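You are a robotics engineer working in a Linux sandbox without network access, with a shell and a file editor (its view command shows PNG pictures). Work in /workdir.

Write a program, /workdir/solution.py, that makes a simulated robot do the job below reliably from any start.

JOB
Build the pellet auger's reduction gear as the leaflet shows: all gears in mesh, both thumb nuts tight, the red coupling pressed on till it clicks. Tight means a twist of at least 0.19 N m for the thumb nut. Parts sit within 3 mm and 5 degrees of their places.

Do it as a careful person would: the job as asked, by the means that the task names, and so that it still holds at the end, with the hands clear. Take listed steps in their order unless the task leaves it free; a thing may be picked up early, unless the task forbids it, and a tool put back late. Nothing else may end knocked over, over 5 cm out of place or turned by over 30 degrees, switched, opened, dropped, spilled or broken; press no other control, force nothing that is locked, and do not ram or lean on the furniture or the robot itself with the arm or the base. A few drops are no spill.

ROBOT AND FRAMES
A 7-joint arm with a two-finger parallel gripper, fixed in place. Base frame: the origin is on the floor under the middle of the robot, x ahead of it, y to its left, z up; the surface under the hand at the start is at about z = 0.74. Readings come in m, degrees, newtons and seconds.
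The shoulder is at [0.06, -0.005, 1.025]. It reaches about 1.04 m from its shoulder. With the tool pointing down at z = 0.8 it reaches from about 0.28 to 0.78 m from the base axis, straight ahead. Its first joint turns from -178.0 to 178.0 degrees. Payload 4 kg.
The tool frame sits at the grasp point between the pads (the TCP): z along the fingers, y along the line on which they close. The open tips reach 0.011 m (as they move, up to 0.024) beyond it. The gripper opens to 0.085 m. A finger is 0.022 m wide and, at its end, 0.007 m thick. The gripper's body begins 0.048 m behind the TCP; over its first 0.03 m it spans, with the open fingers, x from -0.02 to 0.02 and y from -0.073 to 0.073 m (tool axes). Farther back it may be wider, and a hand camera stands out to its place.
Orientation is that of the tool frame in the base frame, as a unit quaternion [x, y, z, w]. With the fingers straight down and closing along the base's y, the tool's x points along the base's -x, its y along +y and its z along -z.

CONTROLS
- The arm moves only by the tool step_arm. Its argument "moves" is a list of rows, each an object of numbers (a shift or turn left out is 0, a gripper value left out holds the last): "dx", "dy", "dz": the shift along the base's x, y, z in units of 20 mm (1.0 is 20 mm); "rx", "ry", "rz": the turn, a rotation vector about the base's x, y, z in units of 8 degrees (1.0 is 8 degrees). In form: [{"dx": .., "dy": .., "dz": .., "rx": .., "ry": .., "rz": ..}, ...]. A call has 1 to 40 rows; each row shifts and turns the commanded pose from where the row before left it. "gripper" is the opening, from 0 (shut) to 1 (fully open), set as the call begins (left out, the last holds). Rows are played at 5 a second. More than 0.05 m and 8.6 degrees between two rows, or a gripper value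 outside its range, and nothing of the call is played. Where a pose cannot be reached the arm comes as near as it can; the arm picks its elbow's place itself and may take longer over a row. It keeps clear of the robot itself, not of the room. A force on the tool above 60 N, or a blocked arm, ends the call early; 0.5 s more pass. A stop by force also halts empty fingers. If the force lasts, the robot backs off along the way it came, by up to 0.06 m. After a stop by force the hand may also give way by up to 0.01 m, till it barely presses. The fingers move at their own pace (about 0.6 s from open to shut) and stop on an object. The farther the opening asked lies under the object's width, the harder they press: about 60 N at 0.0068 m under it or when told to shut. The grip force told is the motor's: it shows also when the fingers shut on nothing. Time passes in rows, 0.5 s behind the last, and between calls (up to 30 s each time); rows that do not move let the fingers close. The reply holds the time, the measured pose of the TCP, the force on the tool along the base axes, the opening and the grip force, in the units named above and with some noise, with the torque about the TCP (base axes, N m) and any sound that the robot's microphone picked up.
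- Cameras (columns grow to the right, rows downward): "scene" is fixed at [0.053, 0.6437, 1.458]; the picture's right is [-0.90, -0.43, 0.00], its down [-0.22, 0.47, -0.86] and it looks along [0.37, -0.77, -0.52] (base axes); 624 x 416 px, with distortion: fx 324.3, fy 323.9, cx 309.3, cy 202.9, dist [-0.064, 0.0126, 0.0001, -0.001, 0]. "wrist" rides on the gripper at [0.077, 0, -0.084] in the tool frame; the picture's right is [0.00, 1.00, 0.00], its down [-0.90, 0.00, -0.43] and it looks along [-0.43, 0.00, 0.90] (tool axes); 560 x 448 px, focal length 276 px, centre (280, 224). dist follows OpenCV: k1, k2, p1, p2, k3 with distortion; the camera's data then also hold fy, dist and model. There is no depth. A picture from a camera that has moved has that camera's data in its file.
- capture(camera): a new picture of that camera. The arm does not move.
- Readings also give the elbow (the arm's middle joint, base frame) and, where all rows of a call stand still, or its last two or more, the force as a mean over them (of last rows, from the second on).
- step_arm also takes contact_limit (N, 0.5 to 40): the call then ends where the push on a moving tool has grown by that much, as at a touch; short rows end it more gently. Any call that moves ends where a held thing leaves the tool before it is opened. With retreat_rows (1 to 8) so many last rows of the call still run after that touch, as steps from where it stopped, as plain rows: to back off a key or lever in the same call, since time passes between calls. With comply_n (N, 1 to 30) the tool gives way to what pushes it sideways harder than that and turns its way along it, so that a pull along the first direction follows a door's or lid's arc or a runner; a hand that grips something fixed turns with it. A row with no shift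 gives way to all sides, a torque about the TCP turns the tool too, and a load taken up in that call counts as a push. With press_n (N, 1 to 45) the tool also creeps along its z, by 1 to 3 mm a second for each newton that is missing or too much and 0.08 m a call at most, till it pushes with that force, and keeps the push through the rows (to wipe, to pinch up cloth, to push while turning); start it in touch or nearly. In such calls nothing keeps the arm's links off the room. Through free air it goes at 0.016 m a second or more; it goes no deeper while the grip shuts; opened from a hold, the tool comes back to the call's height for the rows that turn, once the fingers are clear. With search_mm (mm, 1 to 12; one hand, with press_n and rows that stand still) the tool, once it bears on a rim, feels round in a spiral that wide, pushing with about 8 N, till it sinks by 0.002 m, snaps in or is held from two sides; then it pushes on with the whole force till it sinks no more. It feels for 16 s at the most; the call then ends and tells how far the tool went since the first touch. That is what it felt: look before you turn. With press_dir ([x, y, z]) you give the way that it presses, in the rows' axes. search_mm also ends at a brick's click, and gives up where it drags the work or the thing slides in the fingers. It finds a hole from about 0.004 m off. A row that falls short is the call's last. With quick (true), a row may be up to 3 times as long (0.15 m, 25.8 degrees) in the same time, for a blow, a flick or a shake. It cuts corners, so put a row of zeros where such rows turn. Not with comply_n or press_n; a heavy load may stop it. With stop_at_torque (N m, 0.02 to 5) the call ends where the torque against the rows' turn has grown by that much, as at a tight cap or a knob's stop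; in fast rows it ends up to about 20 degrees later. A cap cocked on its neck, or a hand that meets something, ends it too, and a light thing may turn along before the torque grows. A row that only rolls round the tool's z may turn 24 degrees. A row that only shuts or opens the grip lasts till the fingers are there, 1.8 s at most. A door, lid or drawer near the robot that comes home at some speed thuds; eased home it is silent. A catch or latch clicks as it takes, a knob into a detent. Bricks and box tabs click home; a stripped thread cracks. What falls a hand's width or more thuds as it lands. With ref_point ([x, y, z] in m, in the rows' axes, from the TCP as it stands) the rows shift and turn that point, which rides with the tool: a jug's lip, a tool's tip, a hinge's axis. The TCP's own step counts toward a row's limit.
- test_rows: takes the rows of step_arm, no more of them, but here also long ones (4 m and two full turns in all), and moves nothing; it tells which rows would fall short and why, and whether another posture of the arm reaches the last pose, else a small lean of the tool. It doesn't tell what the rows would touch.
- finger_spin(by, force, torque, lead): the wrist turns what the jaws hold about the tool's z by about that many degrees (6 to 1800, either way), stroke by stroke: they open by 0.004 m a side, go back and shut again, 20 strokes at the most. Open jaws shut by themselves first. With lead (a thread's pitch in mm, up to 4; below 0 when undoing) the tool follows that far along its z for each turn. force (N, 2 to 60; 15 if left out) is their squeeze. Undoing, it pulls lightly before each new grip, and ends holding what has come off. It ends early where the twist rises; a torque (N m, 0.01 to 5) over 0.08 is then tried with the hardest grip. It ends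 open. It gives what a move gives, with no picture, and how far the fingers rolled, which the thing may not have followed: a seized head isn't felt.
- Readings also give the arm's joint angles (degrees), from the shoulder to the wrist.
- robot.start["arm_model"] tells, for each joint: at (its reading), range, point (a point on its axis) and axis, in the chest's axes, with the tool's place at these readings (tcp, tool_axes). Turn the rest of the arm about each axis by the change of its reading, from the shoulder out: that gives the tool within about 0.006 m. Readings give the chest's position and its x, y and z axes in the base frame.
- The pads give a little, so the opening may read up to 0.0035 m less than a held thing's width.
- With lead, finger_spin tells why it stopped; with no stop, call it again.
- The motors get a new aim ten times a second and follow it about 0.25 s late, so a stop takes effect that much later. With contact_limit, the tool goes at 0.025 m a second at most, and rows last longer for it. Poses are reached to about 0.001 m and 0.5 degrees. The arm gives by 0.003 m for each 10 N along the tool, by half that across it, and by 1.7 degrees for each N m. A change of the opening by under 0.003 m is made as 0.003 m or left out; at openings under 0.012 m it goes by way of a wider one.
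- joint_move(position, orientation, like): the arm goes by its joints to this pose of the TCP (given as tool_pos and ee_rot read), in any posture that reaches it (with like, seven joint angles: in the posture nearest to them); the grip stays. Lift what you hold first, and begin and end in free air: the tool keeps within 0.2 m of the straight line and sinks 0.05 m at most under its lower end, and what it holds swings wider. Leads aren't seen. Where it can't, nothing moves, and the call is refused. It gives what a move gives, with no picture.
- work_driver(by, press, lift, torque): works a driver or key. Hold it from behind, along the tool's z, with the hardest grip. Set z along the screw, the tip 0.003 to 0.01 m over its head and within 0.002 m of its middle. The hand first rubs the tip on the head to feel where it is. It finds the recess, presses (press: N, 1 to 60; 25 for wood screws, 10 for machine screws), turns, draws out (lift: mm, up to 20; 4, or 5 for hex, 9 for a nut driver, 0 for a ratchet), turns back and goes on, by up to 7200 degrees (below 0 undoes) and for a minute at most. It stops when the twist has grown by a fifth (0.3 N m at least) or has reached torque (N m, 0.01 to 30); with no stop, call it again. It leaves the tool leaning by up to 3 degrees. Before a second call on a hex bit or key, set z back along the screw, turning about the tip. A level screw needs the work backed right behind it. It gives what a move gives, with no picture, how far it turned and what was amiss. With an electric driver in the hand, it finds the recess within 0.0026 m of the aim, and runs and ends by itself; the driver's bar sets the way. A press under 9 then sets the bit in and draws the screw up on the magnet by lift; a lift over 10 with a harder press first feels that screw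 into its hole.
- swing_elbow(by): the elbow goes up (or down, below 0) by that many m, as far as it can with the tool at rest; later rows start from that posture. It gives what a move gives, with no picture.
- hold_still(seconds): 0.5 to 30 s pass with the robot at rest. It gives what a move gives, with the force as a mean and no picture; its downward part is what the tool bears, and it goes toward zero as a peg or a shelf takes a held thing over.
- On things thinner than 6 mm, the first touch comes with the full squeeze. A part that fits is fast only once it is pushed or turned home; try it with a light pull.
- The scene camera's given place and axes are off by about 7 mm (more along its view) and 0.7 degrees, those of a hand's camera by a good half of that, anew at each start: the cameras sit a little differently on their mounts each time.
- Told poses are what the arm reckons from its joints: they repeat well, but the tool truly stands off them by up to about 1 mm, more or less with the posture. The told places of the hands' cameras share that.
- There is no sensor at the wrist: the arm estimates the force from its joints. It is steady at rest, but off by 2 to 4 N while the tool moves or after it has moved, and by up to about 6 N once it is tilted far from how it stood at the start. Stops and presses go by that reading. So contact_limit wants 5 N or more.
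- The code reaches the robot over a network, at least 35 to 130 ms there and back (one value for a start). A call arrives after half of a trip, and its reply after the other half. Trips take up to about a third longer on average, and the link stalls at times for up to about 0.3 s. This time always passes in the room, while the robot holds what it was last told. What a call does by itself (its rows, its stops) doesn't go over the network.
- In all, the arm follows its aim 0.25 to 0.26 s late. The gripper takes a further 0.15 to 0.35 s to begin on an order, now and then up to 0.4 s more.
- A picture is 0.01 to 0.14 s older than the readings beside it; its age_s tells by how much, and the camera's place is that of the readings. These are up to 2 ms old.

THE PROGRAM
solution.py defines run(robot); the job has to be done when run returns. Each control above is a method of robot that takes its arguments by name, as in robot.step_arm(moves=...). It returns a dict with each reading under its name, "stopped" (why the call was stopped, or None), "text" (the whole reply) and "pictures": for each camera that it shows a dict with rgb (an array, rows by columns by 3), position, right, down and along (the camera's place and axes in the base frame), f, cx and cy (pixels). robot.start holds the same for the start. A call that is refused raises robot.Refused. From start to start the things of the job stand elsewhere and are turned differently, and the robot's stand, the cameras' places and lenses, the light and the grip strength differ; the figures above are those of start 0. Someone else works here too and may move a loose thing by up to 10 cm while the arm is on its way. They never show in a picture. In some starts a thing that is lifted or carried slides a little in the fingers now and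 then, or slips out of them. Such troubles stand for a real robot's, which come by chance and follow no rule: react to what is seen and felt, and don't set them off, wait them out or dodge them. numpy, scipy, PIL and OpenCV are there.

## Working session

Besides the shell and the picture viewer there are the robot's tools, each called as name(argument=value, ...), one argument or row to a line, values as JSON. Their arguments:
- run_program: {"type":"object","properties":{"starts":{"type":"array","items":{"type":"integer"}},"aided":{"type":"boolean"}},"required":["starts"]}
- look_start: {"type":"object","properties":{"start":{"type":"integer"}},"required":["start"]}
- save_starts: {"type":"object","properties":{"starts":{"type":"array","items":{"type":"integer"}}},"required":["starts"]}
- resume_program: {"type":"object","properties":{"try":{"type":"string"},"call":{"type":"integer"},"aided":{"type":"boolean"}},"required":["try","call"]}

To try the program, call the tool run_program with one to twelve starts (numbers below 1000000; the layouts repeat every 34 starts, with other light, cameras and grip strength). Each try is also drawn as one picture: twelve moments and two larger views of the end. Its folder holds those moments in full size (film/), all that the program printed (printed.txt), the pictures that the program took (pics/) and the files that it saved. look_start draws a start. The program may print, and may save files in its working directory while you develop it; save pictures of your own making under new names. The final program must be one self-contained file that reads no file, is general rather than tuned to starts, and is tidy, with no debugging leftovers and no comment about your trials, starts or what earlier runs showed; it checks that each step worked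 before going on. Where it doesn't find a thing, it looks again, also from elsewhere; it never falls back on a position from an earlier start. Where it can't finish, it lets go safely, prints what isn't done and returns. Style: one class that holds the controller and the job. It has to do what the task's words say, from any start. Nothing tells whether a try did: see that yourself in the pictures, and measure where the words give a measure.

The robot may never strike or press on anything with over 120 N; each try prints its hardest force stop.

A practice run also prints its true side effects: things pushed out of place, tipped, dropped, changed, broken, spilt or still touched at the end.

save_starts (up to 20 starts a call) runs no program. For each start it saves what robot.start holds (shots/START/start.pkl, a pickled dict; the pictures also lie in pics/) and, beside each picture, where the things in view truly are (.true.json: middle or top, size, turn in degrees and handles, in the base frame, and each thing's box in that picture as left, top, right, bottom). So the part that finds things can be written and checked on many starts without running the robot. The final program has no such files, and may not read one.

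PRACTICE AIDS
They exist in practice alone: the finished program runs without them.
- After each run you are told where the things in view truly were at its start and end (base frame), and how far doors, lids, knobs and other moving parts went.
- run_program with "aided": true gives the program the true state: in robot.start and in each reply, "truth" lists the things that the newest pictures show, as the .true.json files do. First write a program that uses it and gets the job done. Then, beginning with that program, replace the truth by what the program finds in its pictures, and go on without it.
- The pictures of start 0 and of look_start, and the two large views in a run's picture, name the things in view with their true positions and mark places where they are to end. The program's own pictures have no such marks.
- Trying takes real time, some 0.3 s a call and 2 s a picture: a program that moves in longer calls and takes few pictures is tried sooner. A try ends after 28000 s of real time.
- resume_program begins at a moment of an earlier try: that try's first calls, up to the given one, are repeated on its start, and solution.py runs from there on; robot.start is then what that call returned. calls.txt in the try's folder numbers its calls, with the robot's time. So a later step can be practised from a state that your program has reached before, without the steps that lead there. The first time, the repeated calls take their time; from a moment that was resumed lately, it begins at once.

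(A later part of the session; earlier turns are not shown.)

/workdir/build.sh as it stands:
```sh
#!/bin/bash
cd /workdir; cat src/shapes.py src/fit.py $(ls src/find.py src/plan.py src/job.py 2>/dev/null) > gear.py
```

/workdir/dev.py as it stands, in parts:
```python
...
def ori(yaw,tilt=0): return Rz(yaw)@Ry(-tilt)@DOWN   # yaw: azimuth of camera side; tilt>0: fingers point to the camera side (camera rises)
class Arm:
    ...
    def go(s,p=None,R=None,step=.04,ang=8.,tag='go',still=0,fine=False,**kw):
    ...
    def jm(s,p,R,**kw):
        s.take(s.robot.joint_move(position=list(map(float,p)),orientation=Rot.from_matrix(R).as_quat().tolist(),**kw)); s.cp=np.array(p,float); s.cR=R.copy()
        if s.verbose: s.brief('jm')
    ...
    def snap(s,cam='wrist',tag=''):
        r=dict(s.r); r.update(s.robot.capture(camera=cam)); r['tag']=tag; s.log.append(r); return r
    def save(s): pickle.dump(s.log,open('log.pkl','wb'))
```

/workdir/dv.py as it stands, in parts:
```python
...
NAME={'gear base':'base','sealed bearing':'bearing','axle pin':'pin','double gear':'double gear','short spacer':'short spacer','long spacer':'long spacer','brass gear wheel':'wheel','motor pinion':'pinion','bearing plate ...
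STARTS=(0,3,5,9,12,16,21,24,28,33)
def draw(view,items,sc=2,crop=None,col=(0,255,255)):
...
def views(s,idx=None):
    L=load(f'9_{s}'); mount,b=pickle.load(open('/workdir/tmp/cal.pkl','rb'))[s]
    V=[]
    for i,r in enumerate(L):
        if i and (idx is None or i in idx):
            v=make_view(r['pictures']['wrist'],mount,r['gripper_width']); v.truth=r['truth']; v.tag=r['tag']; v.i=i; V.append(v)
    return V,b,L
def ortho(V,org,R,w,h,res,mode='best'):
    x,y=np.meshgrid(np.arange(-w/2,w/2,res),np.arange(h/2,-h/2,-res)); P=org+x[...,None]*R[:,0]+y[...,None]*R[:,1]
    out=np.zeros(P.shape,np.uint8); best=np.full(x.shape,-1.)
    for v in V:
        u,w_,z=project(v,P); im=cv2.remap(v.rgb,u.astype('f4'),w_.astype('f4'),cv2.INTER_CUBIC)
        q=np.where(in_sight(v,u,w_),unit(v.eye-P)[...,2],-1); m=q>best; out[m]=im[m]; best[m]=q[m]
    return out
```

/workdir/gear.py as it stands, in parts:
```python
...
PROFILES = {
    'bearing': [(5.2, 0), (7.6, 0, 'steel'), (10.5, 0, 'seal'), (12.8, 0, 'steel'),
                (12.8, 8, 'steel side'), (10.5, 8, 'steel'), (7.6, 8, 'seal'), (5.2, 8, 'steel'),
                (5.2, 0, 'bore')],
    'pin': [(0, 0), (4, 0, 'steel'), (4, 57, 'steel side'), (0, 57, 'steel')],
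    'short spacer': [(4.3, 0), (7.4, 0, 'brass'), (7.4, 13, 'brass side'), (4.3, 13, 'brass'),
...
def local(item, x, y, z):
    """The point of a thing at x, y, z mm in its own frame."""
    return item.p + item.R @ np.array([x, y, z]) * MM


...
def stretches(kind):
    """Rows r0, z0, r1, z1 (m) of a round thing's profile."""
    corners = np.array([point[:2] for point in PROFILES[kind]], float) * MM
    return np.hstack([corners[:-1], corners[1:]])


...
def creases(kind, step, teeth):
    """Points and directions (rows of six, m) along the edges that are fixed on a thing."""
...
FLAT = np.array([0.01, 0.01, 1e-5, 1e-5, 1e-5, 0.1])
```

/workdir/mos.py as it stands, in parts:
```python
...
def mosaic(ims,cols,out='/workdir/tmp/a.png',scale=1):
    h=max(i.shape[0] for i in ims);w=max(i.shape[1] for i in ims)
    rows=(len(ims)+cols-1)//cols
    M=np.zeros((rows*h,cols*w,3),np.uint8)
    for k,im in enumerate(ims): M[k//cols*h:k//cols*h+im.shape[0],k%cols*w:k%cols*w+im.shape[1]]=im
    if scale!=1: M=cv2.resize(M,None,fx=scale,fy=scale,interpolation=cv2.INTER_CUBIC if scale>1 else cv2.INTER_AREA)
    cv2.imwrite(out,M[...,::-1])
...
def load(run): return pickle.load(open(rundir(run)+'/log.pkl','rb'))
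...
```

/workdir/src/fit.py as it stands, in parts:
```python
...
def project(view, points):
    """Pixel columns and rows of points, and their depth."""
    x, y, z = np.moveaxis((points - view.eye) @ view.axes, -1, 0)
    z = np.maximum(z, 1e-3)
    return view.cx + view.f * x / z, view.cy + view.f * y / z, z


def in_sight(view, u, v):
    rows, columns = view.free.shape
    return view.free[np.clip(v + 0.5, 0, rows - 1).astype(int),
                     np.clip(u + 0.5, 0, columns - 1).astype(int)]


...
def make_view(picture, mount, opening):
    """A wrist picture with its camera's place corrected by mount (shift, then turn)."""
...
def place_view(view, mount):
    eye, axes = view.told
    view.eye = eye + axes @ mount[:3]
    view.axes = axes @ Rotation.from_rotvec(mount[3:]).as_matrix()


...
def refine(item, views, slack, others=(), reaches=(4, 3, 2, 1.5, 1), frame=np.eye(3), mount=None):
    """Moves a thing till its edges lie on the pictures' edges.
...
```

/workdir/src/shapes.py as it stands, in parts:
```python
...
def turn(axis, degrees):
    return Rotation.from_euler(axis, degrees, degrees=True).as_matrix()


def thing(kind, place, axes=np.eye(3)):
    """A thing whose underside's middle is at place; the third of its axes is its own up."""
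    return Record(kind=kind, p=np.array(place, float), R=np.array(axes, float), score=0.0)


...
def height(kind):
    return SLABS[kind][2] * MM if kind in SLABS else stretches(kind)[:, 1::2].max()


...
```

View /workdir/tmp/a.png

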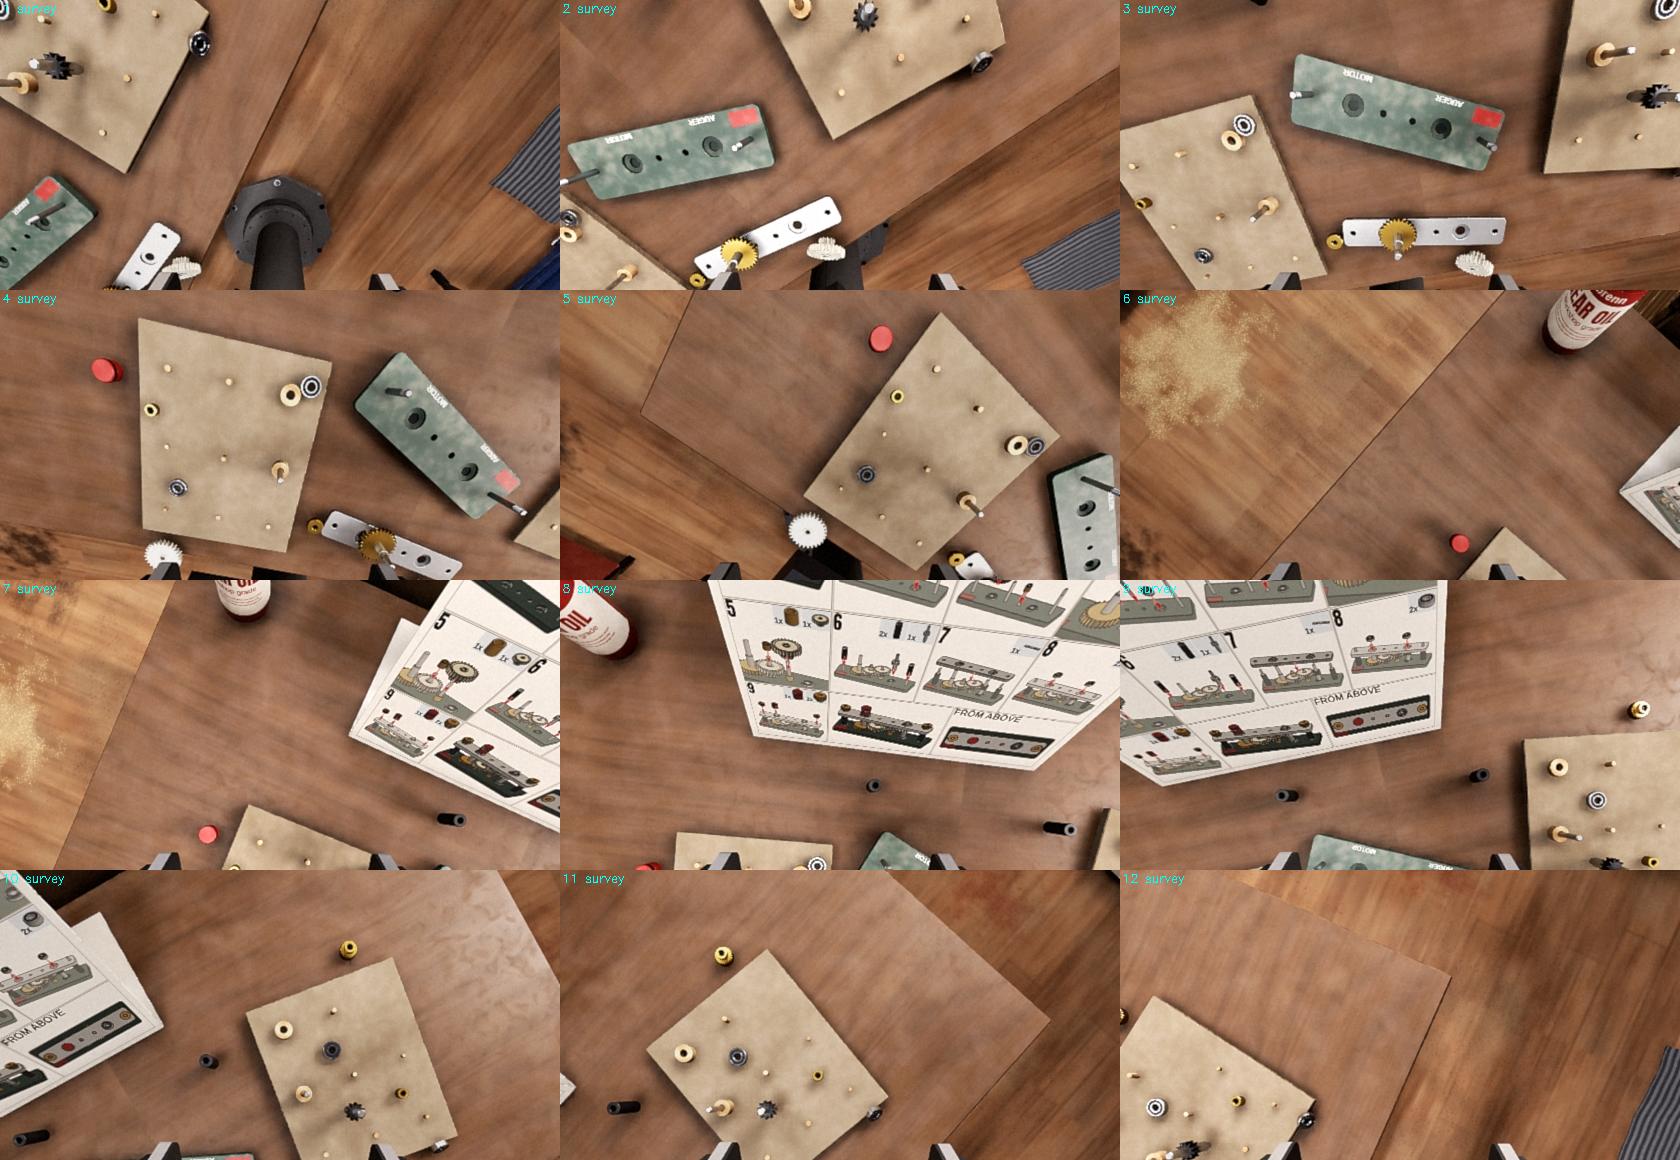

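```bash
cd /workdir; ./build.sh; cat > t_parts.py <<'E'
from dv import *
import sys
def truths(L):
    T=[]
    for r in L:
        for t in r.get('truth',[]):
            if not any(t['name']==o['name'] and np.linalg.norm(np.array(t['centre'])-o['centre'])<.004 for o in T): T.append(t)
    return T
if __name__=='__main__':
  for s in STARTS:
    L=load(f'9_{s}'); T=truths(L)
    print(s,len(T),[(t['name'],t['centre'],t['yaw'],t['tilt']) for t in T if t['tilt'] or t['name'] in('parts board','thumb nut','drive coupling')])
E
python3 t_parts.py; python3 - <<'E'
import json,glob
print(glob.glob('/workdir/shots/0/*'),glob.glob('/workdir/shots/0/pics/*'))
for f in glob.glob('/workdir/shots/0/pics/*.true.json'):
    print(f,[t['name'] for t in json.load(open(f))])
E
```

```text
0 19 [('sealed bearing', [0.357, -0.494, 0.752], 17.0, 50), ('double gear', [0.272, -0.192, 0.758], -140.0, 42), ('thumb nut', [0.353, 0.018, 0.748], 56.0, 0), ('thumb nut', [0.675, -0.522, 0.748], -144.0, 180), ('drive coupling', [0.506, 0.322, 0.752], 39.0, 0)]
3 16 [('sealed bearing', [0.149, 0.695, 0.752], 1.0, 46), ('short spacer', [0.576, 0.261, 0.747], 42.0, 90)]
5 16 [('sealed bearing', [0.225, 0.468, 0.751], 93.0, 44), ('sealed bearing', [0.28, 0.239, 0.752], 116.0, 46), ('brass gear wheel', [0.156, 0.644, 0.789], 85.0, 21)]
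9 19 [('brass gear wheel', [0.391, 0.51, 0.781], 129.0, 47), ('thumb nut', [0.247, 0.726, 0.748], -18.0, 0), ('thumb nut', [0.526, -0.072, 0.748], -104.0, 0), ('drive coupling', [0.157, 0.397, 0.764], -50.0, 0)]
12 18 [('double gear', [0.304, 0.134, 0.758], -82.0, 43), ('brass gear wheel', [0.541, 0.186, 0.781], 49.0, 47), ('thumb nut', [0.605, 0.161, 0.748], 73.0, 0), ('thumb nut', [0.279, -0.27, 0.748], -118.0, 0)]
16 19 [('long spacer', [0.462, 0.004, 0.749], -46.0, 90), ('thumb nut', [0.106, 0.677, 0.748], -169.0, 0), ('thumb nut', [0.703, 0.299, 0.748], 17.0, 0), ('drive coupling', [0.071, 0.411, 0.752], -123.0, 0)]
21 19 [('thumb nut', [0.338, 0.661, 0.76], -175.0, 0), ('thumb nut', [0.669, -0.083, 0.748], 23.0, 0), ('drive coupling', [0.168, 0.364, 0.752], 25.0, 180)]
24 16 [('bearing plate', [0.281, -0.076, 0.751], -91.0, 17)]
28 16 [('sealed bearing', [0.288, 0.394, 0.752], -46.0, 50), ('sealed bearing', [0.707, 0.128, 0.751], -3.0, 38), ('brass gear wheel', [0.129, 0.819, 0.777], -80.0, 21)]
33 16 [('short spacer', [0.26, 0.484, 0.747], 61.0, 90), ('sealed bearing', [0.645, 0.382, 0.752], 57.0, 53), ('brass gear wheel', [0.073, 0.5, 0.777], -76.0, 21)]
['/workdir/shots/0/start.pkl', '/workdir/shots/0/pics'] ['/workdir/shots/0/pics/000_wrist.true.json', '/workdir/shots/0/pics/000_scene.png', '/workdir/shots/0/pics/000_wrist.json', '/workdir/shots/0/pics/000_scene.json', '/workdir/shots/0/pics/000_scene.true.json', '/workdir/shots/0/pics/000_wrist.png']Traceback (most recent call last):
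  File "<stdin>", line 4, in <module>
TypeError: string indices must be integers, not 'str'
```

```bash
cd /workdir; python3 - <<'E'
import json,glob
for f in glob.glob('/workdir/shots/0/pics/*.true.json'):
    j=json.load(open(f)); print(f,type(j),list(j)[:5])
    for k,v in j.items():
        if isinstance(v,list): print(k,len(v),[t.get('name') for t in v if isinstance(t,dict)])
        else: print(k,v)
E
```

```text
/workdir/shots/0/pics/000_wrist.true.json <class 'dict'> ['time_s', 'things']
time_s 0.0
things 16 ['gear base', 'sealed bearing', 'sealed bearing', 'axle pin', 'double gear', 'short spacer', 'long spacer', 'sealed bearing', 'sealed bearing', 'axle pin', 'double gear', 'short spacer', 'long spacer', 'brass gear wheel', 'motor pinion', 'bearing plate']
/workdir/shots/0/pics/000_scene.true.json <class 'dict'> ['time_s', 'things']
time_s 0.0
things 16 ['gear base', 'sealed bearing', 'sealed bearing', 'axle pin', 'double gear', 'short spacer', 'long spacer', 'sealed bearing', 'sealed bearing', 'axle pin', 'double gear', 'short spacer', 'long spacer', 'brass gear wheel', 'motor pinion', 'bearing plate']
```

```bash
cd /workdir; cat > t_fitparts.py <<'E'
from dv import *
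from t_parts import truths
import sys
def from_truth(t):
    k=NAME[t['name']]; R=turn('z',t['yaw'])
    if t['tilt']==180: R=R@turn('x',180)
    return thing(k,np.array(t['centre'])-R[:,2]*height(k)/2,R)
if __name__=='__main__':
  ims=[]
  want=sys.argv[1].split(',')
  for s in (0,9,12,16,21):
    V,b,L=views(s); T=truths(L)
    for t in T:
        if NAME[t['name']] in want and t['tilt'] in (0,180):
            it=from_truth(t); p0=it.p.copy()
            vs=[v for v in V if in_sight(v,*project(v,it.p)[:2])]; vs.sort(key=lambda v:np.linalg.norm(v.eye-it.p)); vs=vs[:4]
            refine(it,vs,[.003,.003,.002,1e-5,1e-5,1e-5])
            print(s,it.kind,(it.p-p0)*1e3,'%.2f'%it.match,[round(np.linalg.norm(v.eye-it.p),2) for v in vs])
            v=vs[0]; d=np.linalg.norm(v.eye-it.p)
            if d<.3:
              c=it.p+it.R[:,2]*height(it.kind)/2
              ims+= [draw(v,[],5,(c,28)),draw(v,[it],5,(c,28))]
  mosaic(ims,6)
E
python3 t_fitparts.py nut,coupling
```

```text
0 nut [0.24 0.57 0.17] 0.51 [np.float64(0.26), np.float64(0.28), np.float64(0.3), np.float64(0.32)]
0 nut [0.23 0.15 0.52] 0.56 [np.float64(0.46), np.float64(0.48), np.float64(0.55)]
0 coupling [ 0.17 -0.34  1.07] 0.58 [np.float64(0.4), np.float64(0.43), np.float64(0.43), np.float64(0.44)]
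9 nut [0.83 0.11 2.34] 0.57 [np.float64(0.24), np.float64(0.24), np.float64(0.28), np.float64(0.43)]
9 nut [ 0.89 -0.18  0.39] 0.64 [np.float64(0.39), np.float64(0.42), np.float64(0.55)]
9 coupling [-0.29  1.8   1.27] 0.64 [np.float64(0.31), np.float64(0.4), np.float64(0.41), np.float64(0.48)]
12 nut [-0.69 -0.2   0.67] 0.57 [np.float64(0.22), np.float64(0.22), np.float64(0.24), np.float64(0.3)]
12 nut [-1.16 -0.17  0.7 ] 0.68 [np.float64(0.41), np.float64(0.45)]
16 nut [ 0.02 -0.24  0.59] 0.64 [np.float64(0.24), np.float64(0.25), np.float64(0.42), np.float64(0.47)]
16 nut [ 0.24 -0.75  0.3 ] 0.47 [np.float64(0.31), np.float64(0.44), np.float64(0.47), np.float64(0.51)]
16 coupling [ 0.18 -0.67  2.55] 0.50 [np.float64(0.37), np.float64(0.42), np.float64(0.43), np.float64(0.5)]
21 nut [ 0.96 -0.95  1.73] 0.63 [np.float64(0.42), np.float64(0.43), np.float64(0.51), np.float64(0.54)]
21 nut [ 0.22 -0.47  0.72] 0.56 [np.float64(0.22), np.float64(0.27), np.float64(0.43), np.float64(0.43)]
21 coupling [1.35 0.09 0.5 ] 0.65 [np.float64(0.22), np.float64(0.22), np.float64(0.39), np.float64(0.44)]
```

View /workdir/tmp/a.png

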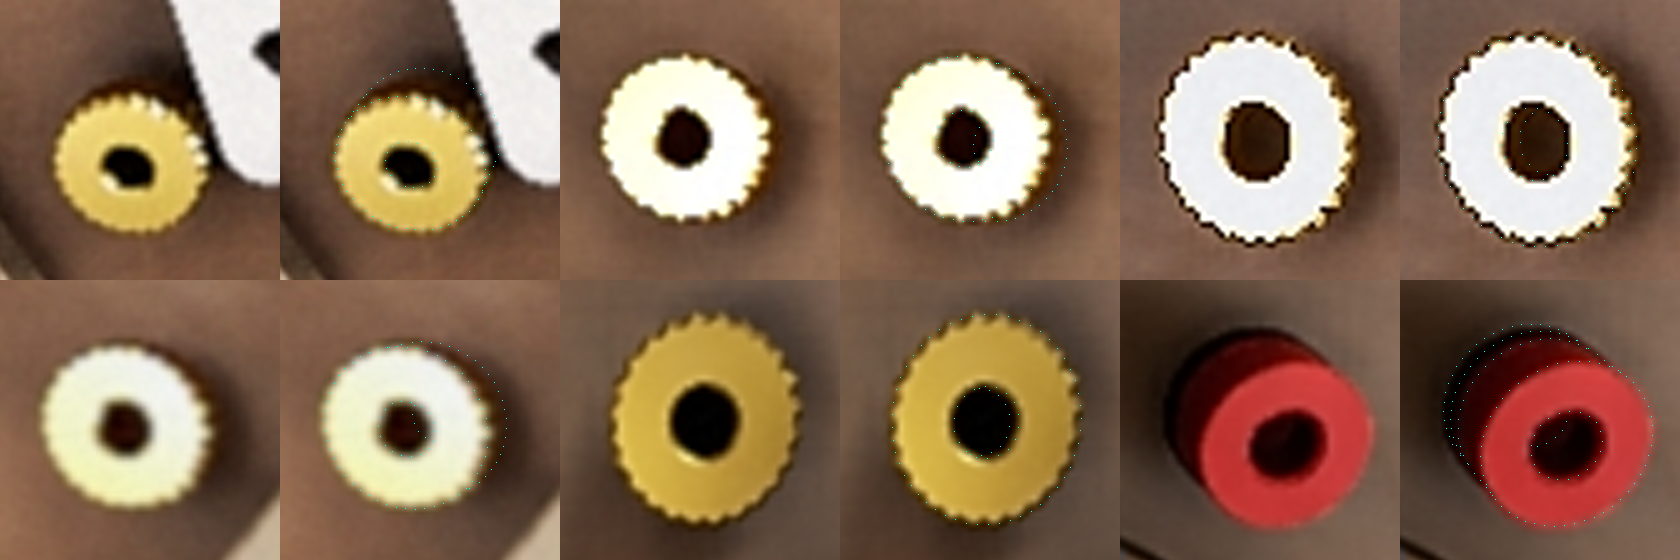

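```bash
cd /workdir; cat > solution.py <<'E'
import sys,os,time; sys.path.insert(0,'/workdir')
from dev import *
def run(robot):
    A=Arm(robot); A.verbose=False
    A.log.append(dict(robot.start,tag='start'))
    azs=lambda p:np.degrees(np.arctan2(p[1],p[0]-.06))
    try:
        A.jm([.45,-.1,1.0],ori(-10),like=[-10,20,0,90,0,70,0])
        for c,yaws,tilt in (([.509,-.117,.80],(-60,0,60),0),([.675,-.522,.748],(-20,20),30),([.506,.322,.752],(60,100),-15),([.353,.018,.748],(-100,100),-15),([.56,-.33,.76],(-100,100),-15)):
            c=np.array(c); a=azs(c)
            for yaw in yaws:
                A.go([*A.p[:2],.95])
                R=ori(a+yaw,tilt)
                if tilt==30: p=c-R[:,2]*.07-R[:,0]*.04+R[:,1]*yaw*.003
                elif tilt==0: p=c+[0,0,.1]
                else: p=c+R[:,0]*.045+[0,0,.105]
                A.go([*p[:2],.95],R,step=.048,ang=8.4); A.go(p,still=3); A.snap(tag='side')
                if A.r['stopped']: print(A.r['stopped'])
                if tilt==-15:
                    R=ori(a+yaw,-5); A.go(c+R[:,0]*.01+[0,0,.085],R,still=3); A.snap(tag='side')
    finally: A.save()
E
```

```text
(no output)
```

run_program(
  starts=[0],
  aided=true,
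)

```text
start 0: the program ran to its end; ended at 91 s after 57 calls; force stops 0; side effects: none; picture: runs/020_start0/film.png
truly, at the start (base frame, m): gear base middle [0.509, -0.117, 0.779], turned 64.0 degrees; sealed bearing middle [0.542, 0.076, 0.756], turned -140.0 degrees; sealed bearing middle [0.373, 0.229, 0.756], turned 58.0 degrees; axle pin middle [0.433, 0.091, 0.78], turned -89.0 degrees; double gear middle [0.251, 0.244, 0.753], turned -24.0 degrees; short spacer middle [0.473, 0.266, 0.758], turned 179.0 degrees; long spacer middle [0.665, 0.008, 0.76], turned 94.0 degrees; sealed bearing middle [0.357, -0.494, 0.752], turned 17.0 degrees; sealed bearing middle [0.56, -0.426, 0.756], turned -28.0 degrees; axle pin middle [0.526, -0.358, 0.78], turned -99.0 degrees; double gear middle [0.272, -0.192, 0.758], turned -140.0 degrees; short spacer middle [0.455, -0.482, 0.758], turned -22.0 degrees; long spacer middle [0.632, -0.265, 0.76], turned -117.0 degrees; brass gear wheel middle [0.349, -0.082, 0.788], turned -121.0 degrees; motor pinion middle [0.473, -0.404, 0.787], turned -100.0 degrees; bearing plate middle [0.337, -0.12, 0.745], turned -101.0 degrees
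truly, at the end (base frame, m): gear base middle [0.509, -0.117, 0.779], turned 64.0 degrees; sealed bearing middle [0.542, 0.076, 0.756], turned -140.0 degrees; sealed bearing middle [0.373, 0.229, 0.756], turned 58.0 degrees; axle pin middle [0.433, 0.091, 0.78], turned -89.0 degrees; double gear middle [0.251, 0.244, 0.753], turned -24.0 degrees; short spacer middle [0.473, 0.266, 0.758], turned 179.0 degrees; long spacer middle [0.665, 0.008, 0.76], turned 94.0 degrees; sealed bearing middle [0.357, -0.494, 0.752], turned 17.0 degrees; sealed bearing middle [0.56, -0.426, 0.756], turned -28.0 degrees; axle pin middle [0.526, -0.358, 0.78], turned -99.0 degrees; double gear middle [0.272, -0.192, 0.758], turned -140.0 degrees; short spacer middle [0.455, -0.482, 0.758], turned -22.0 degrees; long spacer middle [0.632, -0.265, 0.76], turned -117.0 degrees; brass gear wheel middle [0.349, -0.082, 0.788], turned -121.0 degrees; motor pinion middle [0.473, -0.404, 0.787], turned -100.0 degrees; bearing plate middle [0.337, -0.12, 0.745], turned -101.0 degrees
```

```bash
cd /workdir; python3 mos.py 20 "range(1,18)" 4 0.85 "(0,0,560,300)"
```

```text
(no output)
```

View /workdir/tmp/a.png

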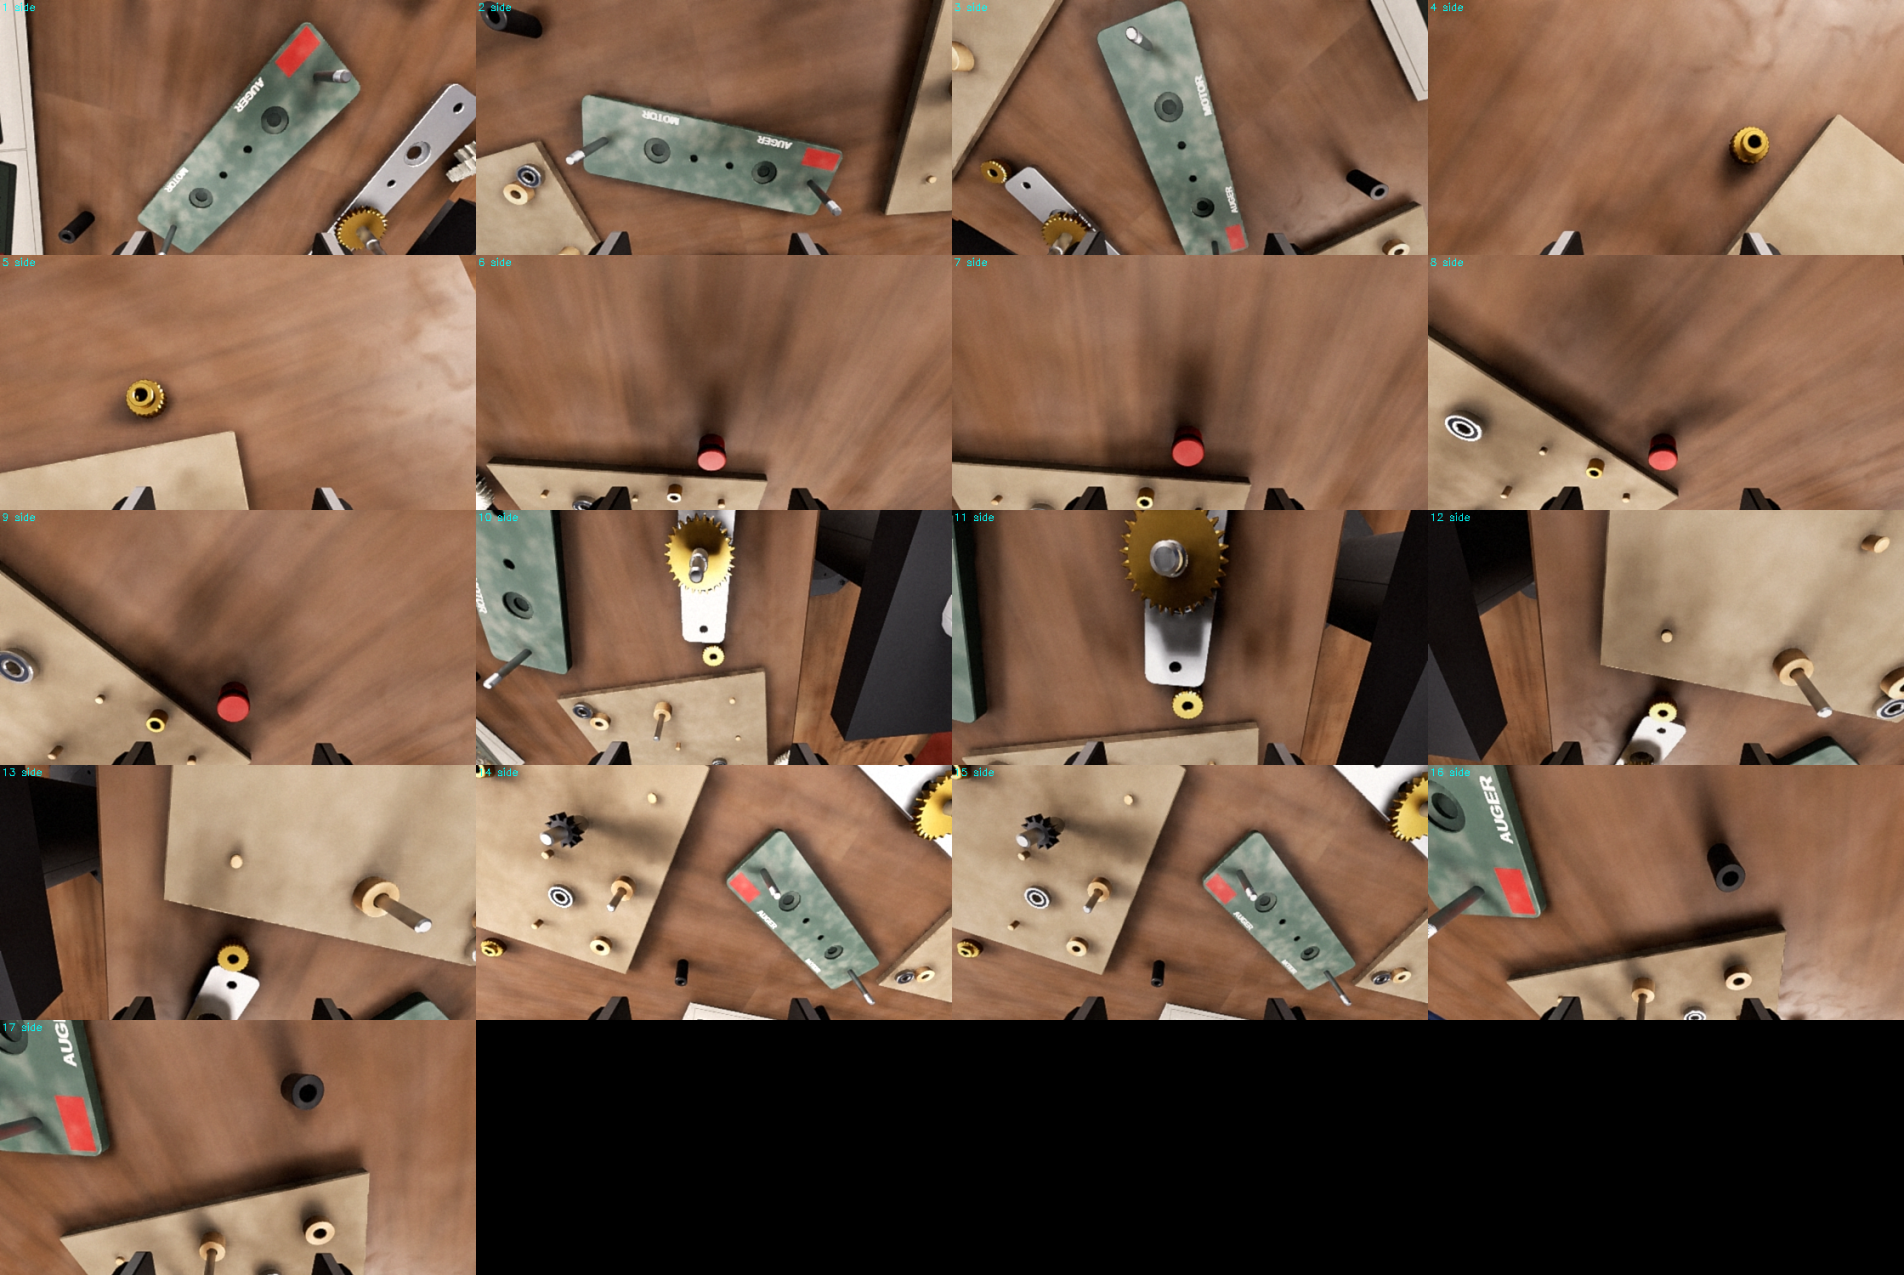

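```bash
cd /workdir; cat > t_side.py <<'E'
from dv import *
L=load('20'); mount=pickle.load(open('tmp/cal.pkl','rb'))[0][0].copy()
V=[None]+[make_view(r['pictures']['wrist'],mount,.085) for r in L[1:]]
b=thing('base',[.509,-.117,.74],turn('z',64))
refine(b,V[1:4]+[V[10],V[14],V[16]],FLAT,mount=mount); print(mount*1e3,b.match)
[place_view(v,mount) for v in V[1:]]
ims=[]
def show(it,idx,h=30,fit=True):
    if fit: refine(it,[V[i] for i in idx],[.003,.003,1e-5,1e-5,1e-5,1e-5])
    print(it.kind,it.p*1e3,it.match)
    for i in idx:
        c=it.p+it.R[:,2]*height(it.kind)/2
        ims.extend([draw(V[i],[],5,(c,h)),draw(V[i],[it],5,(c,h))])
show(thing('nut',[.675,-.522,.757],turn('x',180)),[4,5,14])
show(thing('nut',[.353,.018,.74]),[10,11,13])
show(thing('coupling',[.506,.322,.74]),[6,7,9])
show(thing('holder',[.433,.091,.752]),[10,12,13])
mosaic(ims,6)
E
python3 t_side.py
```

```text
[ 1.52 -0.5  -6.65 -3.9   7.09 -7.09] 0.6561208078533822
nut [ 674.69 -521.33  757.  ] 0.5319994604498153
nut [353.16  18.57 740.  ] 0.5052299271636204
coupling [507.05 320.87 740.  ] 0.5632569595786695
holder [432.2   91.03 752.  ] 0.32448624576526397
```

View /workdir/tmp/a.png

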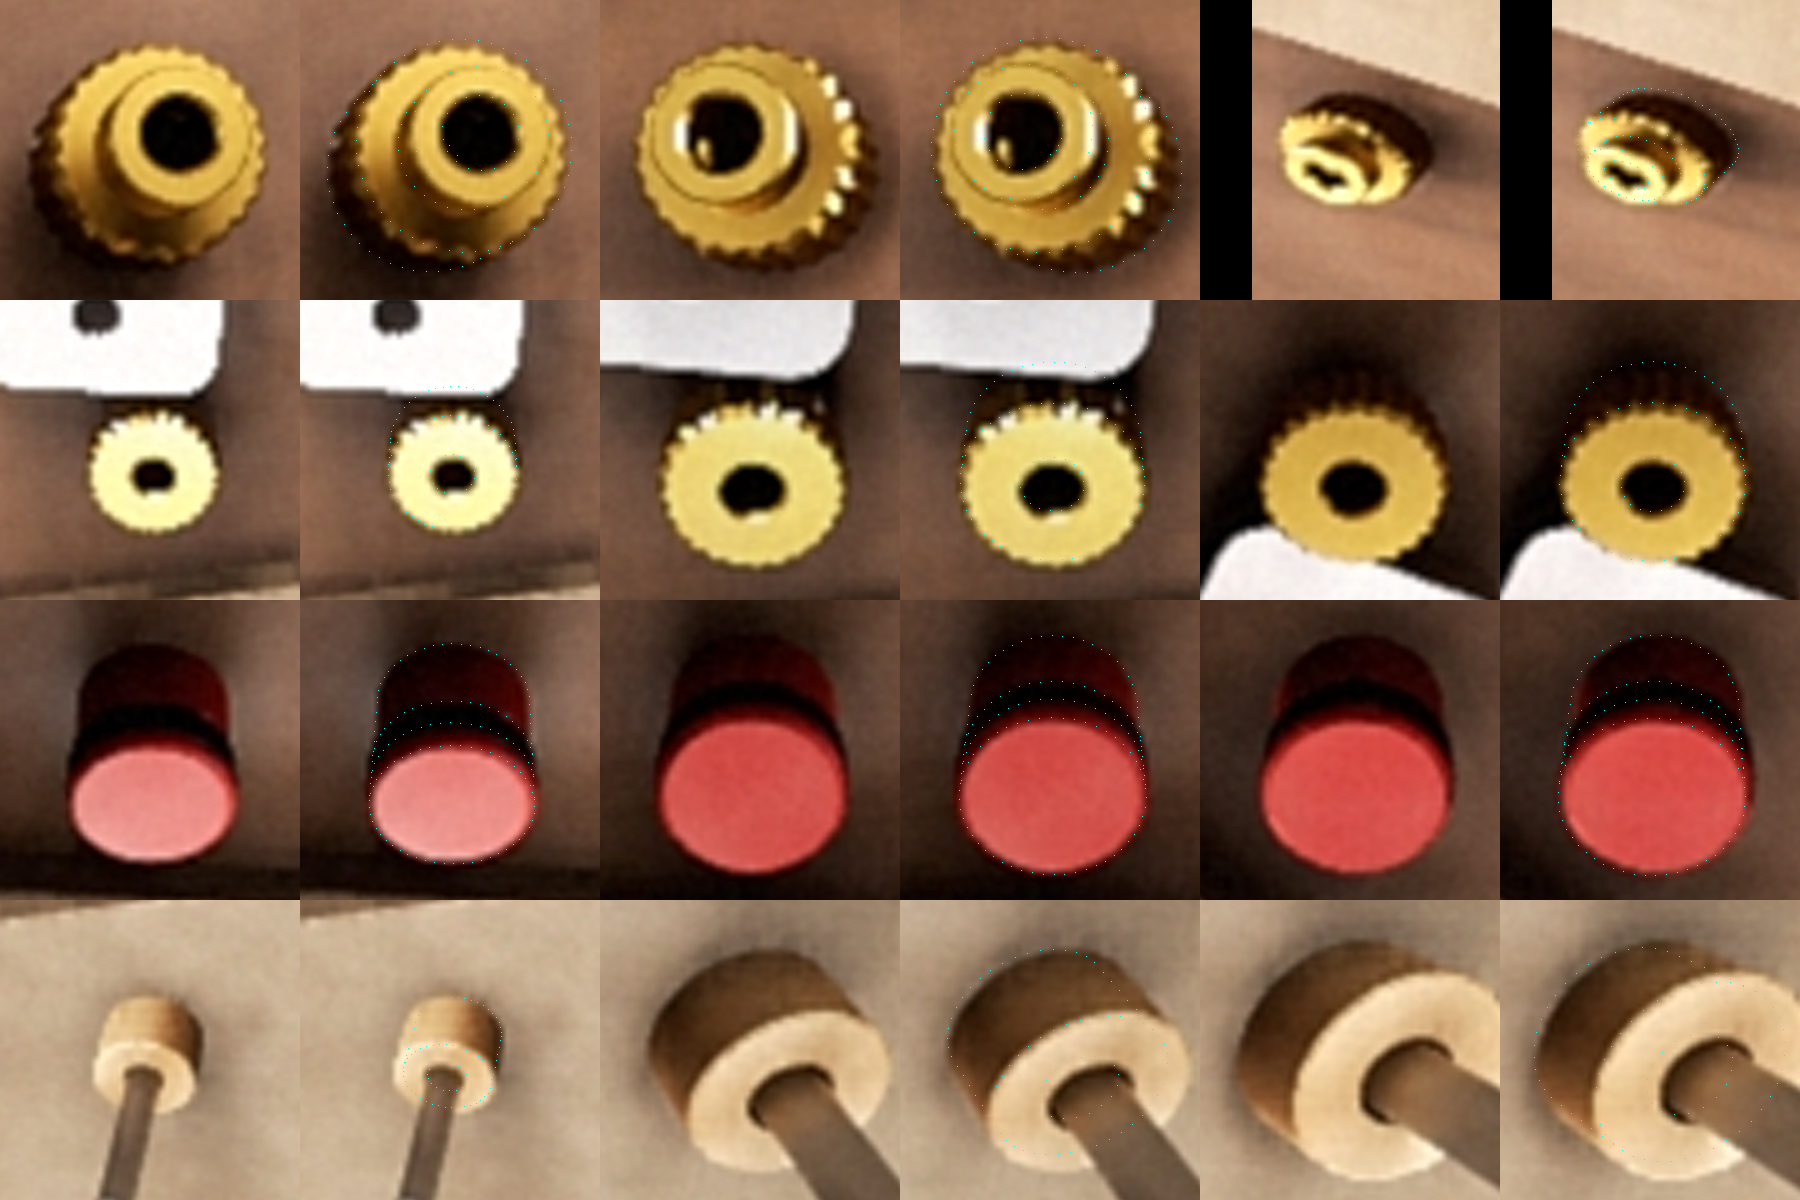

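```bash
cd /workdir; cat > t_board.py <<'E'
from dv import *
ims=[]; out={}
for s in STARTS:
    V,b,L=views(s,range(1,13))
    org=np.array([.4,.15,.752]); res=.002
    o=ortho(V,org,np.eye(3),1.1,1.6,res).astype('f4')+1
    g=np.log(o[...,1]/o[...,0]); bl=np.log(o[...,2]/o[...,1])
    tab=np.median(g[o.sum(2)>30])
    m=((g>tab+.13)&(g<tab+.33)&(bl<-.12)&(o.sum(2)>60)).astype('u1')
    m=cv2.morphologyEx(cv2.morphologyEx(m,cv2.MORPH_CLOSE,np.ones((5,5))),cv2.MORPH_OPEN,np.ones((9,9)))
    cs=sorted(cv2.findContours(m,cv2.RETR_EXTERNAL,cv2.CHAIN_APPROX_SIMPLE)[0],key=cv2.contourArea)[::-1]
    B=[]
    for c in cs[:4]:
        (x,y),(w,h),a=cv2.minAreaRect(c)
        if w>h: w,h,a=h,w,a+90
        if abs(w*res-.23)<.03 and abs(h*res-.28)<.03:
            p=np.array([org[0]-.55+x*res,org[1]+.8-y*res,.74]); R=turn('z',-a)
            if R[:,0]@p<0: R=R@turn('z',180)
            it=refine(thing('board',p,R),V,FLAT,reaches=(8,6,4,3,2,1.5,1)); B.append(it)
            print(s,it.p,round(np.degrees(np.arctan2(it.R[1,0],it.R[0,0])),1),'%.2f'%it.match)
    B.sort(key=lambda it:np.arctan2(it.p[1],it.p[0])); out[s]=B
    for it in B: ims.append(ortho(V,it.p+[0,0,.012+.008],it.R,.26,.31,.001))
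pickle.dump(out,open('tmp/boards.pkl','wb'))
mosaic(ims,6)
E
python3 t_board.py
```

```text
0 [ 0.51 -0.44  0.74] -99.2 0.81
0 [0.43 0.17 0.74] 91.1 0.89
3 [0.18 0.56 0.74] 135.0 0.82
3 [0.59 0.07 0.74] -36.4 0.76
5 [0.18 0.63 0.74] 135.3 0.69
5 [0.59 0.19 0.74] -37.9 0.71
9 [0.22 0.52 0.74] 135.0 0.49
9 [0.63 0.1  0.74] -45.0 0.78
12 [ 0.46 -0.26  0.74] -86.6 0.77
12 [0.47 0.31 0.74] 90.0 0.81
16 [0.18 0.55 0.74] 135.1 0.84
16 [0.62 0.09 0.74] -42.8 0.76
21 [0.25 0.56 0.74] 135.0 0.83
21 [0.66 0.13 0.74] -46.4 0.84
24 [ 0.47 -0.42  0.74] -89.9 0.83
24 [0.47 0.17 0.74] 90.0 0.84
28 [0.17 0.66 0.74] 124.0 0.81
28 [0.61 0.21 0.74] -36.9 0.80
33 [0.2  0.63 0.74] 151.1 0.81
33 [0.63 0.2  0.74] -45.3 0.75
```

View /workdir/tmp/a.png

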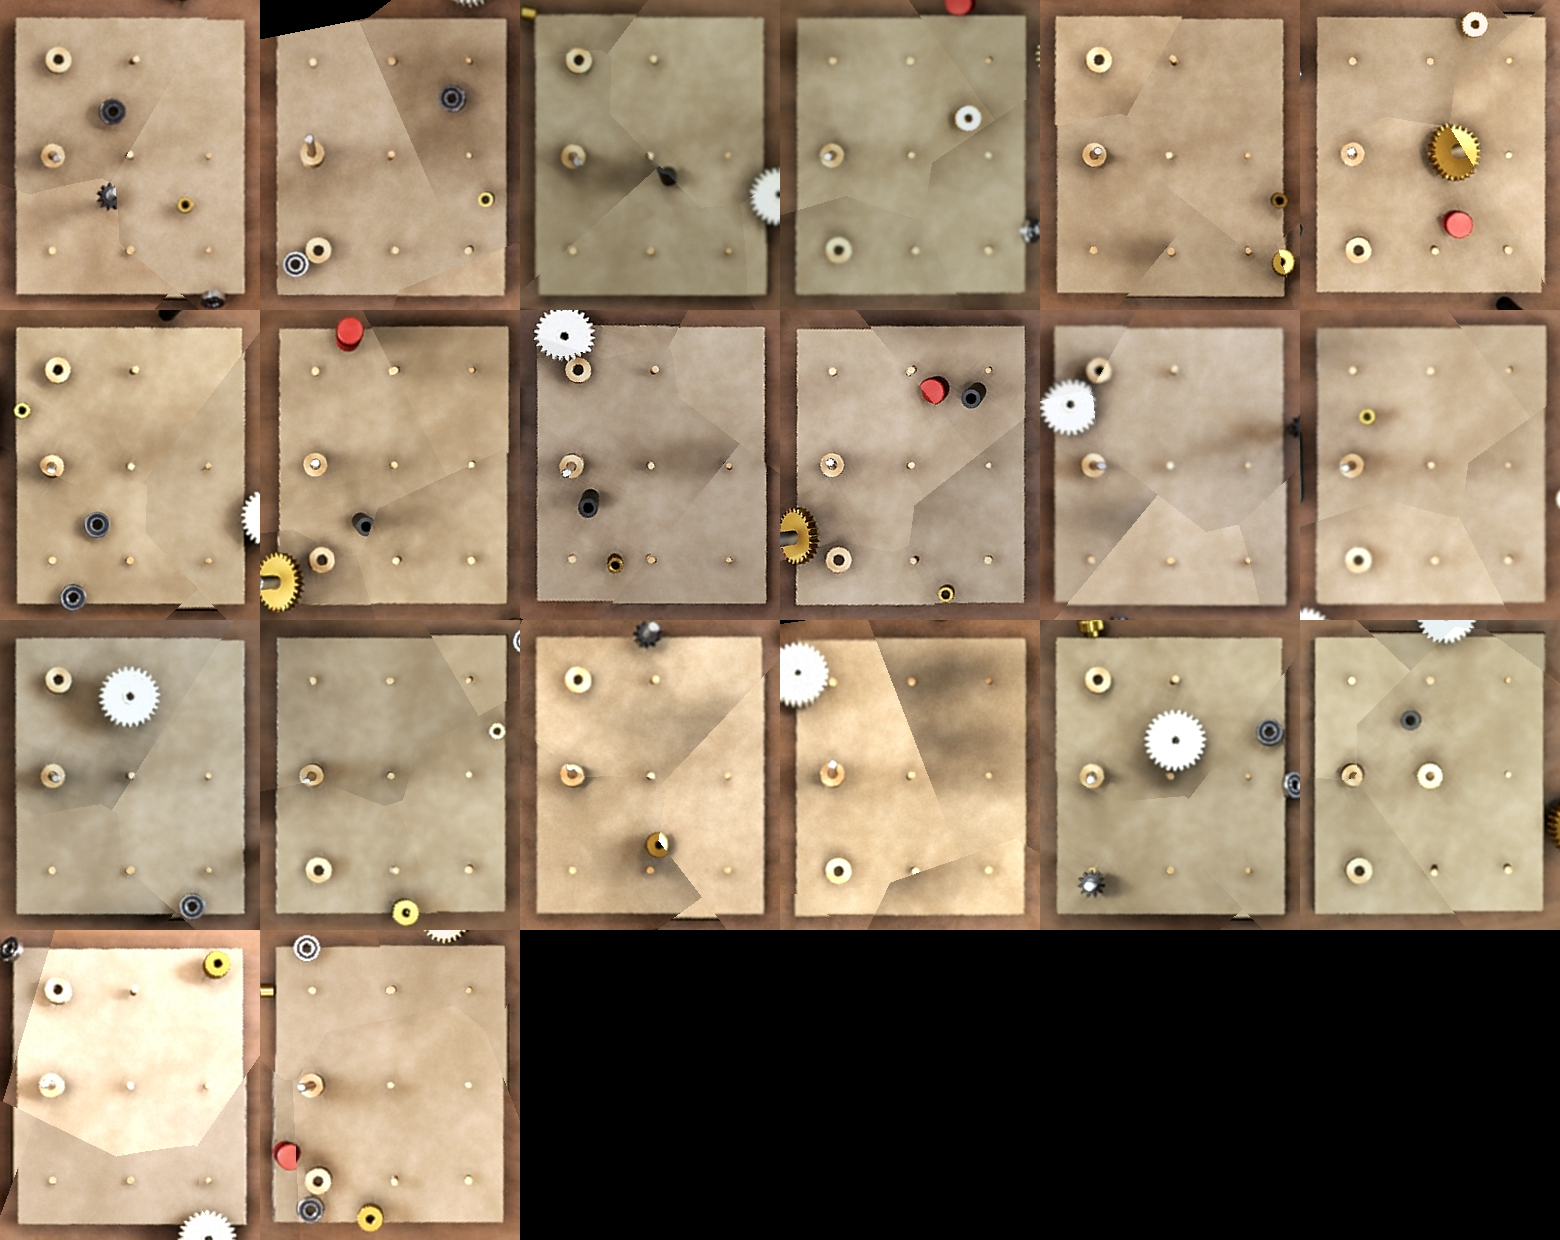

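```bash
cd /workdir; cat > t_dims.py <<'E'
from dv import *
import gear,itertools
L=load('20'); mount=np.array([1.52,-0.5,-6.65,-3.9,7.09,-7.09])*1e-3
V=[None]+[make_view(r['pictures']['wrist'],mount,.085) for r in L[1:]]
B=pickle.load(open('tmp/boards.pkl','rb'))[0]
def test(kind,make,grid,cases):
    res=[]
    for g in itertools.product(*grid):
        PROFILES[kind]=make(*g); stretches.cache_clear(); creases.cache_clear()
        m=[]
        for p,R,idx in cases:
            it=thing(kind,p,R); refine(it,[V[i] for i in idx],[.003,.003,1e-5,1e-5,1e-5,1e-5],reaches=(3,1.5,1)); m.append(it.match)
        res.append((round(np.mean(m),3),g))
    print(kind,sorted(res)[::-1][:5])
I=np.eye(3)
test('nut',lambda r,h,R:[(4.3,0),(r,0,''),(r,h,''),(R,h,''),(R,17,''),(4.3,17,''),(4.3,0,'')],[(7.3,7.6,8),(5,6,7,8),(12.2,12.5,12.8)],[([.675,-.522,.757],turn('x',180),[4,5,14]),([.353,.018,.74],I,[10,11,13])])
test('holder',lambda r,h,b:[(b,0),(r,0,''),(r,h,''),(b,h,''),(b,0,'')],[(10,10.5,11),(11,12,13,14),(4.3,4.7,5.2)],[([.433,.091,.752],I,[10,12,13]),([.526,-.358,.752],I,[14,17])])
test('holder',lambda r,h,b:[(b,0),(r,0,''),(r,h,''),(b,h,''),(b,0,'')],[(10.5,11,11.5,12),(8,9,10,11,12,13),(4.7,5.2,5.6)],[(local(B[0],-72,95,12),I,[14,16,17]),(local(B[1],-72,-95,12),I,[2,10,14])])
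for x,y,bd,idx in((-78,-95,0,[14,3]),(0,0,0,[14]),(5,95,0,[14]),(-77,95,1,[12,13,10]),(2,95,1,[8,9]),(1,0,1,[8,9,10]),(79,0,1,[8,9]),(5,-95,1,[8,9])):
    test('peg',lambda r,h:[(0,0),(r,0,''),(r,h,''),(0,h,'')],[(2.5,3,3.5),(5,6,7,8,9,10,12,14,16)],[(local(B[bd],x,y,12),I,idx)])
E
python3 t_dims.py
```

```text
nut [(np.float64(0.562), (7.3, 7, 12.2)), (np.float64(0.558), (7.3, 8, 12.5)), (np.float64(0.558), (7.3, 7, 12.5)), (np.float64(0.554), (7.6, 7, 12.5)), (np.float64(0.554), (7.6, 7, 12.2))]
holder [(np.float64(0.45), (11, 14, 4.3)), (np.float64(0.44), (11, 14, 4.7)), (np.float64(0.432), (10.5, 14, 4.3)), (np.float64(0.429), (10.5, 14, 4.7)), (np.float64(0.426), (11, 14, 5.2))]
holder [(np.float64(0.627), (12, 11, 4.7)), (np.float64(0.611), (12, 11, 5.2)), (np.float64(0.583), (12, 10, 4.7)), (np.float64(0.575), (12, 10, 5.2)), (np.float64(0.565), (12, 12, 4.7))]
peg [(np.float64(0.477), (3.5, 10)), (np.float64(0.474), (3.5, 9)), (np.float64(0.467), (3.5, 12)), (np.float64(0.457), (3.5, 16)), (np.float64(0.449), (3.5, 14))]
peg [(np.float64(0.533), (3, 12)), (np.float64(0.451), (3.5, 10)), (np.float64(0.437), (3, 14)), (np.float64(0.433), (3, 16)), (np.float64(0.427), (3, 10))]
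peg [(np.float64(0.506), (3, 8)), (np.float64(0.486), (3, 7)), (np.float64(0.459), (3, 12)), (np.float64(0.452), (3, 14)), (np.float64(0.438), (3.5, 12))]
peg [(np.float64(0.673), (3.5, 6)), (np.float64(0.639), (3.5, 5)), (np.float64(0.612), (3.5, 7)), (np.float64(0.497), (3.5, 8)), (np.float64(0.463), (3.5, 9))]
peg [(np.float64(0.0), (3.5, 16)), (np.float64(0.0), (3.5, 14)), (np.float64(0.0), (3.5, 12)), (np.float64(0.0), (3.5, 10)), (np.float64(0.0), (3.5, 9))]
peg [(np.float64(0.0), (3.5, 16)), (np.float64(0.0), (3.5, 14)), (np.float64(0.0), (3.5, 12)), (np.float64(0.0), (3.5, 10)), (np.float64(0.0), (3.5, 9))]
peg [(np.float64(0.554), (2.5, 6)), (np.float64(0.536), (2.5, 5)), (np.float64(0.524), (3, 5)), (np.float64(0.491), (2.5, 7)), (np.float64(0.434), (2.5, 8))]
peg [(np.float64(0.0), (3.5, 16)), (np.float64(0.0), (3.5, 14)), (np.float64(0.0), (3.5, 12)), (np.float64(0.0), (3.5, 10)), (np.float64(0.0), (3.5, 9))]
```

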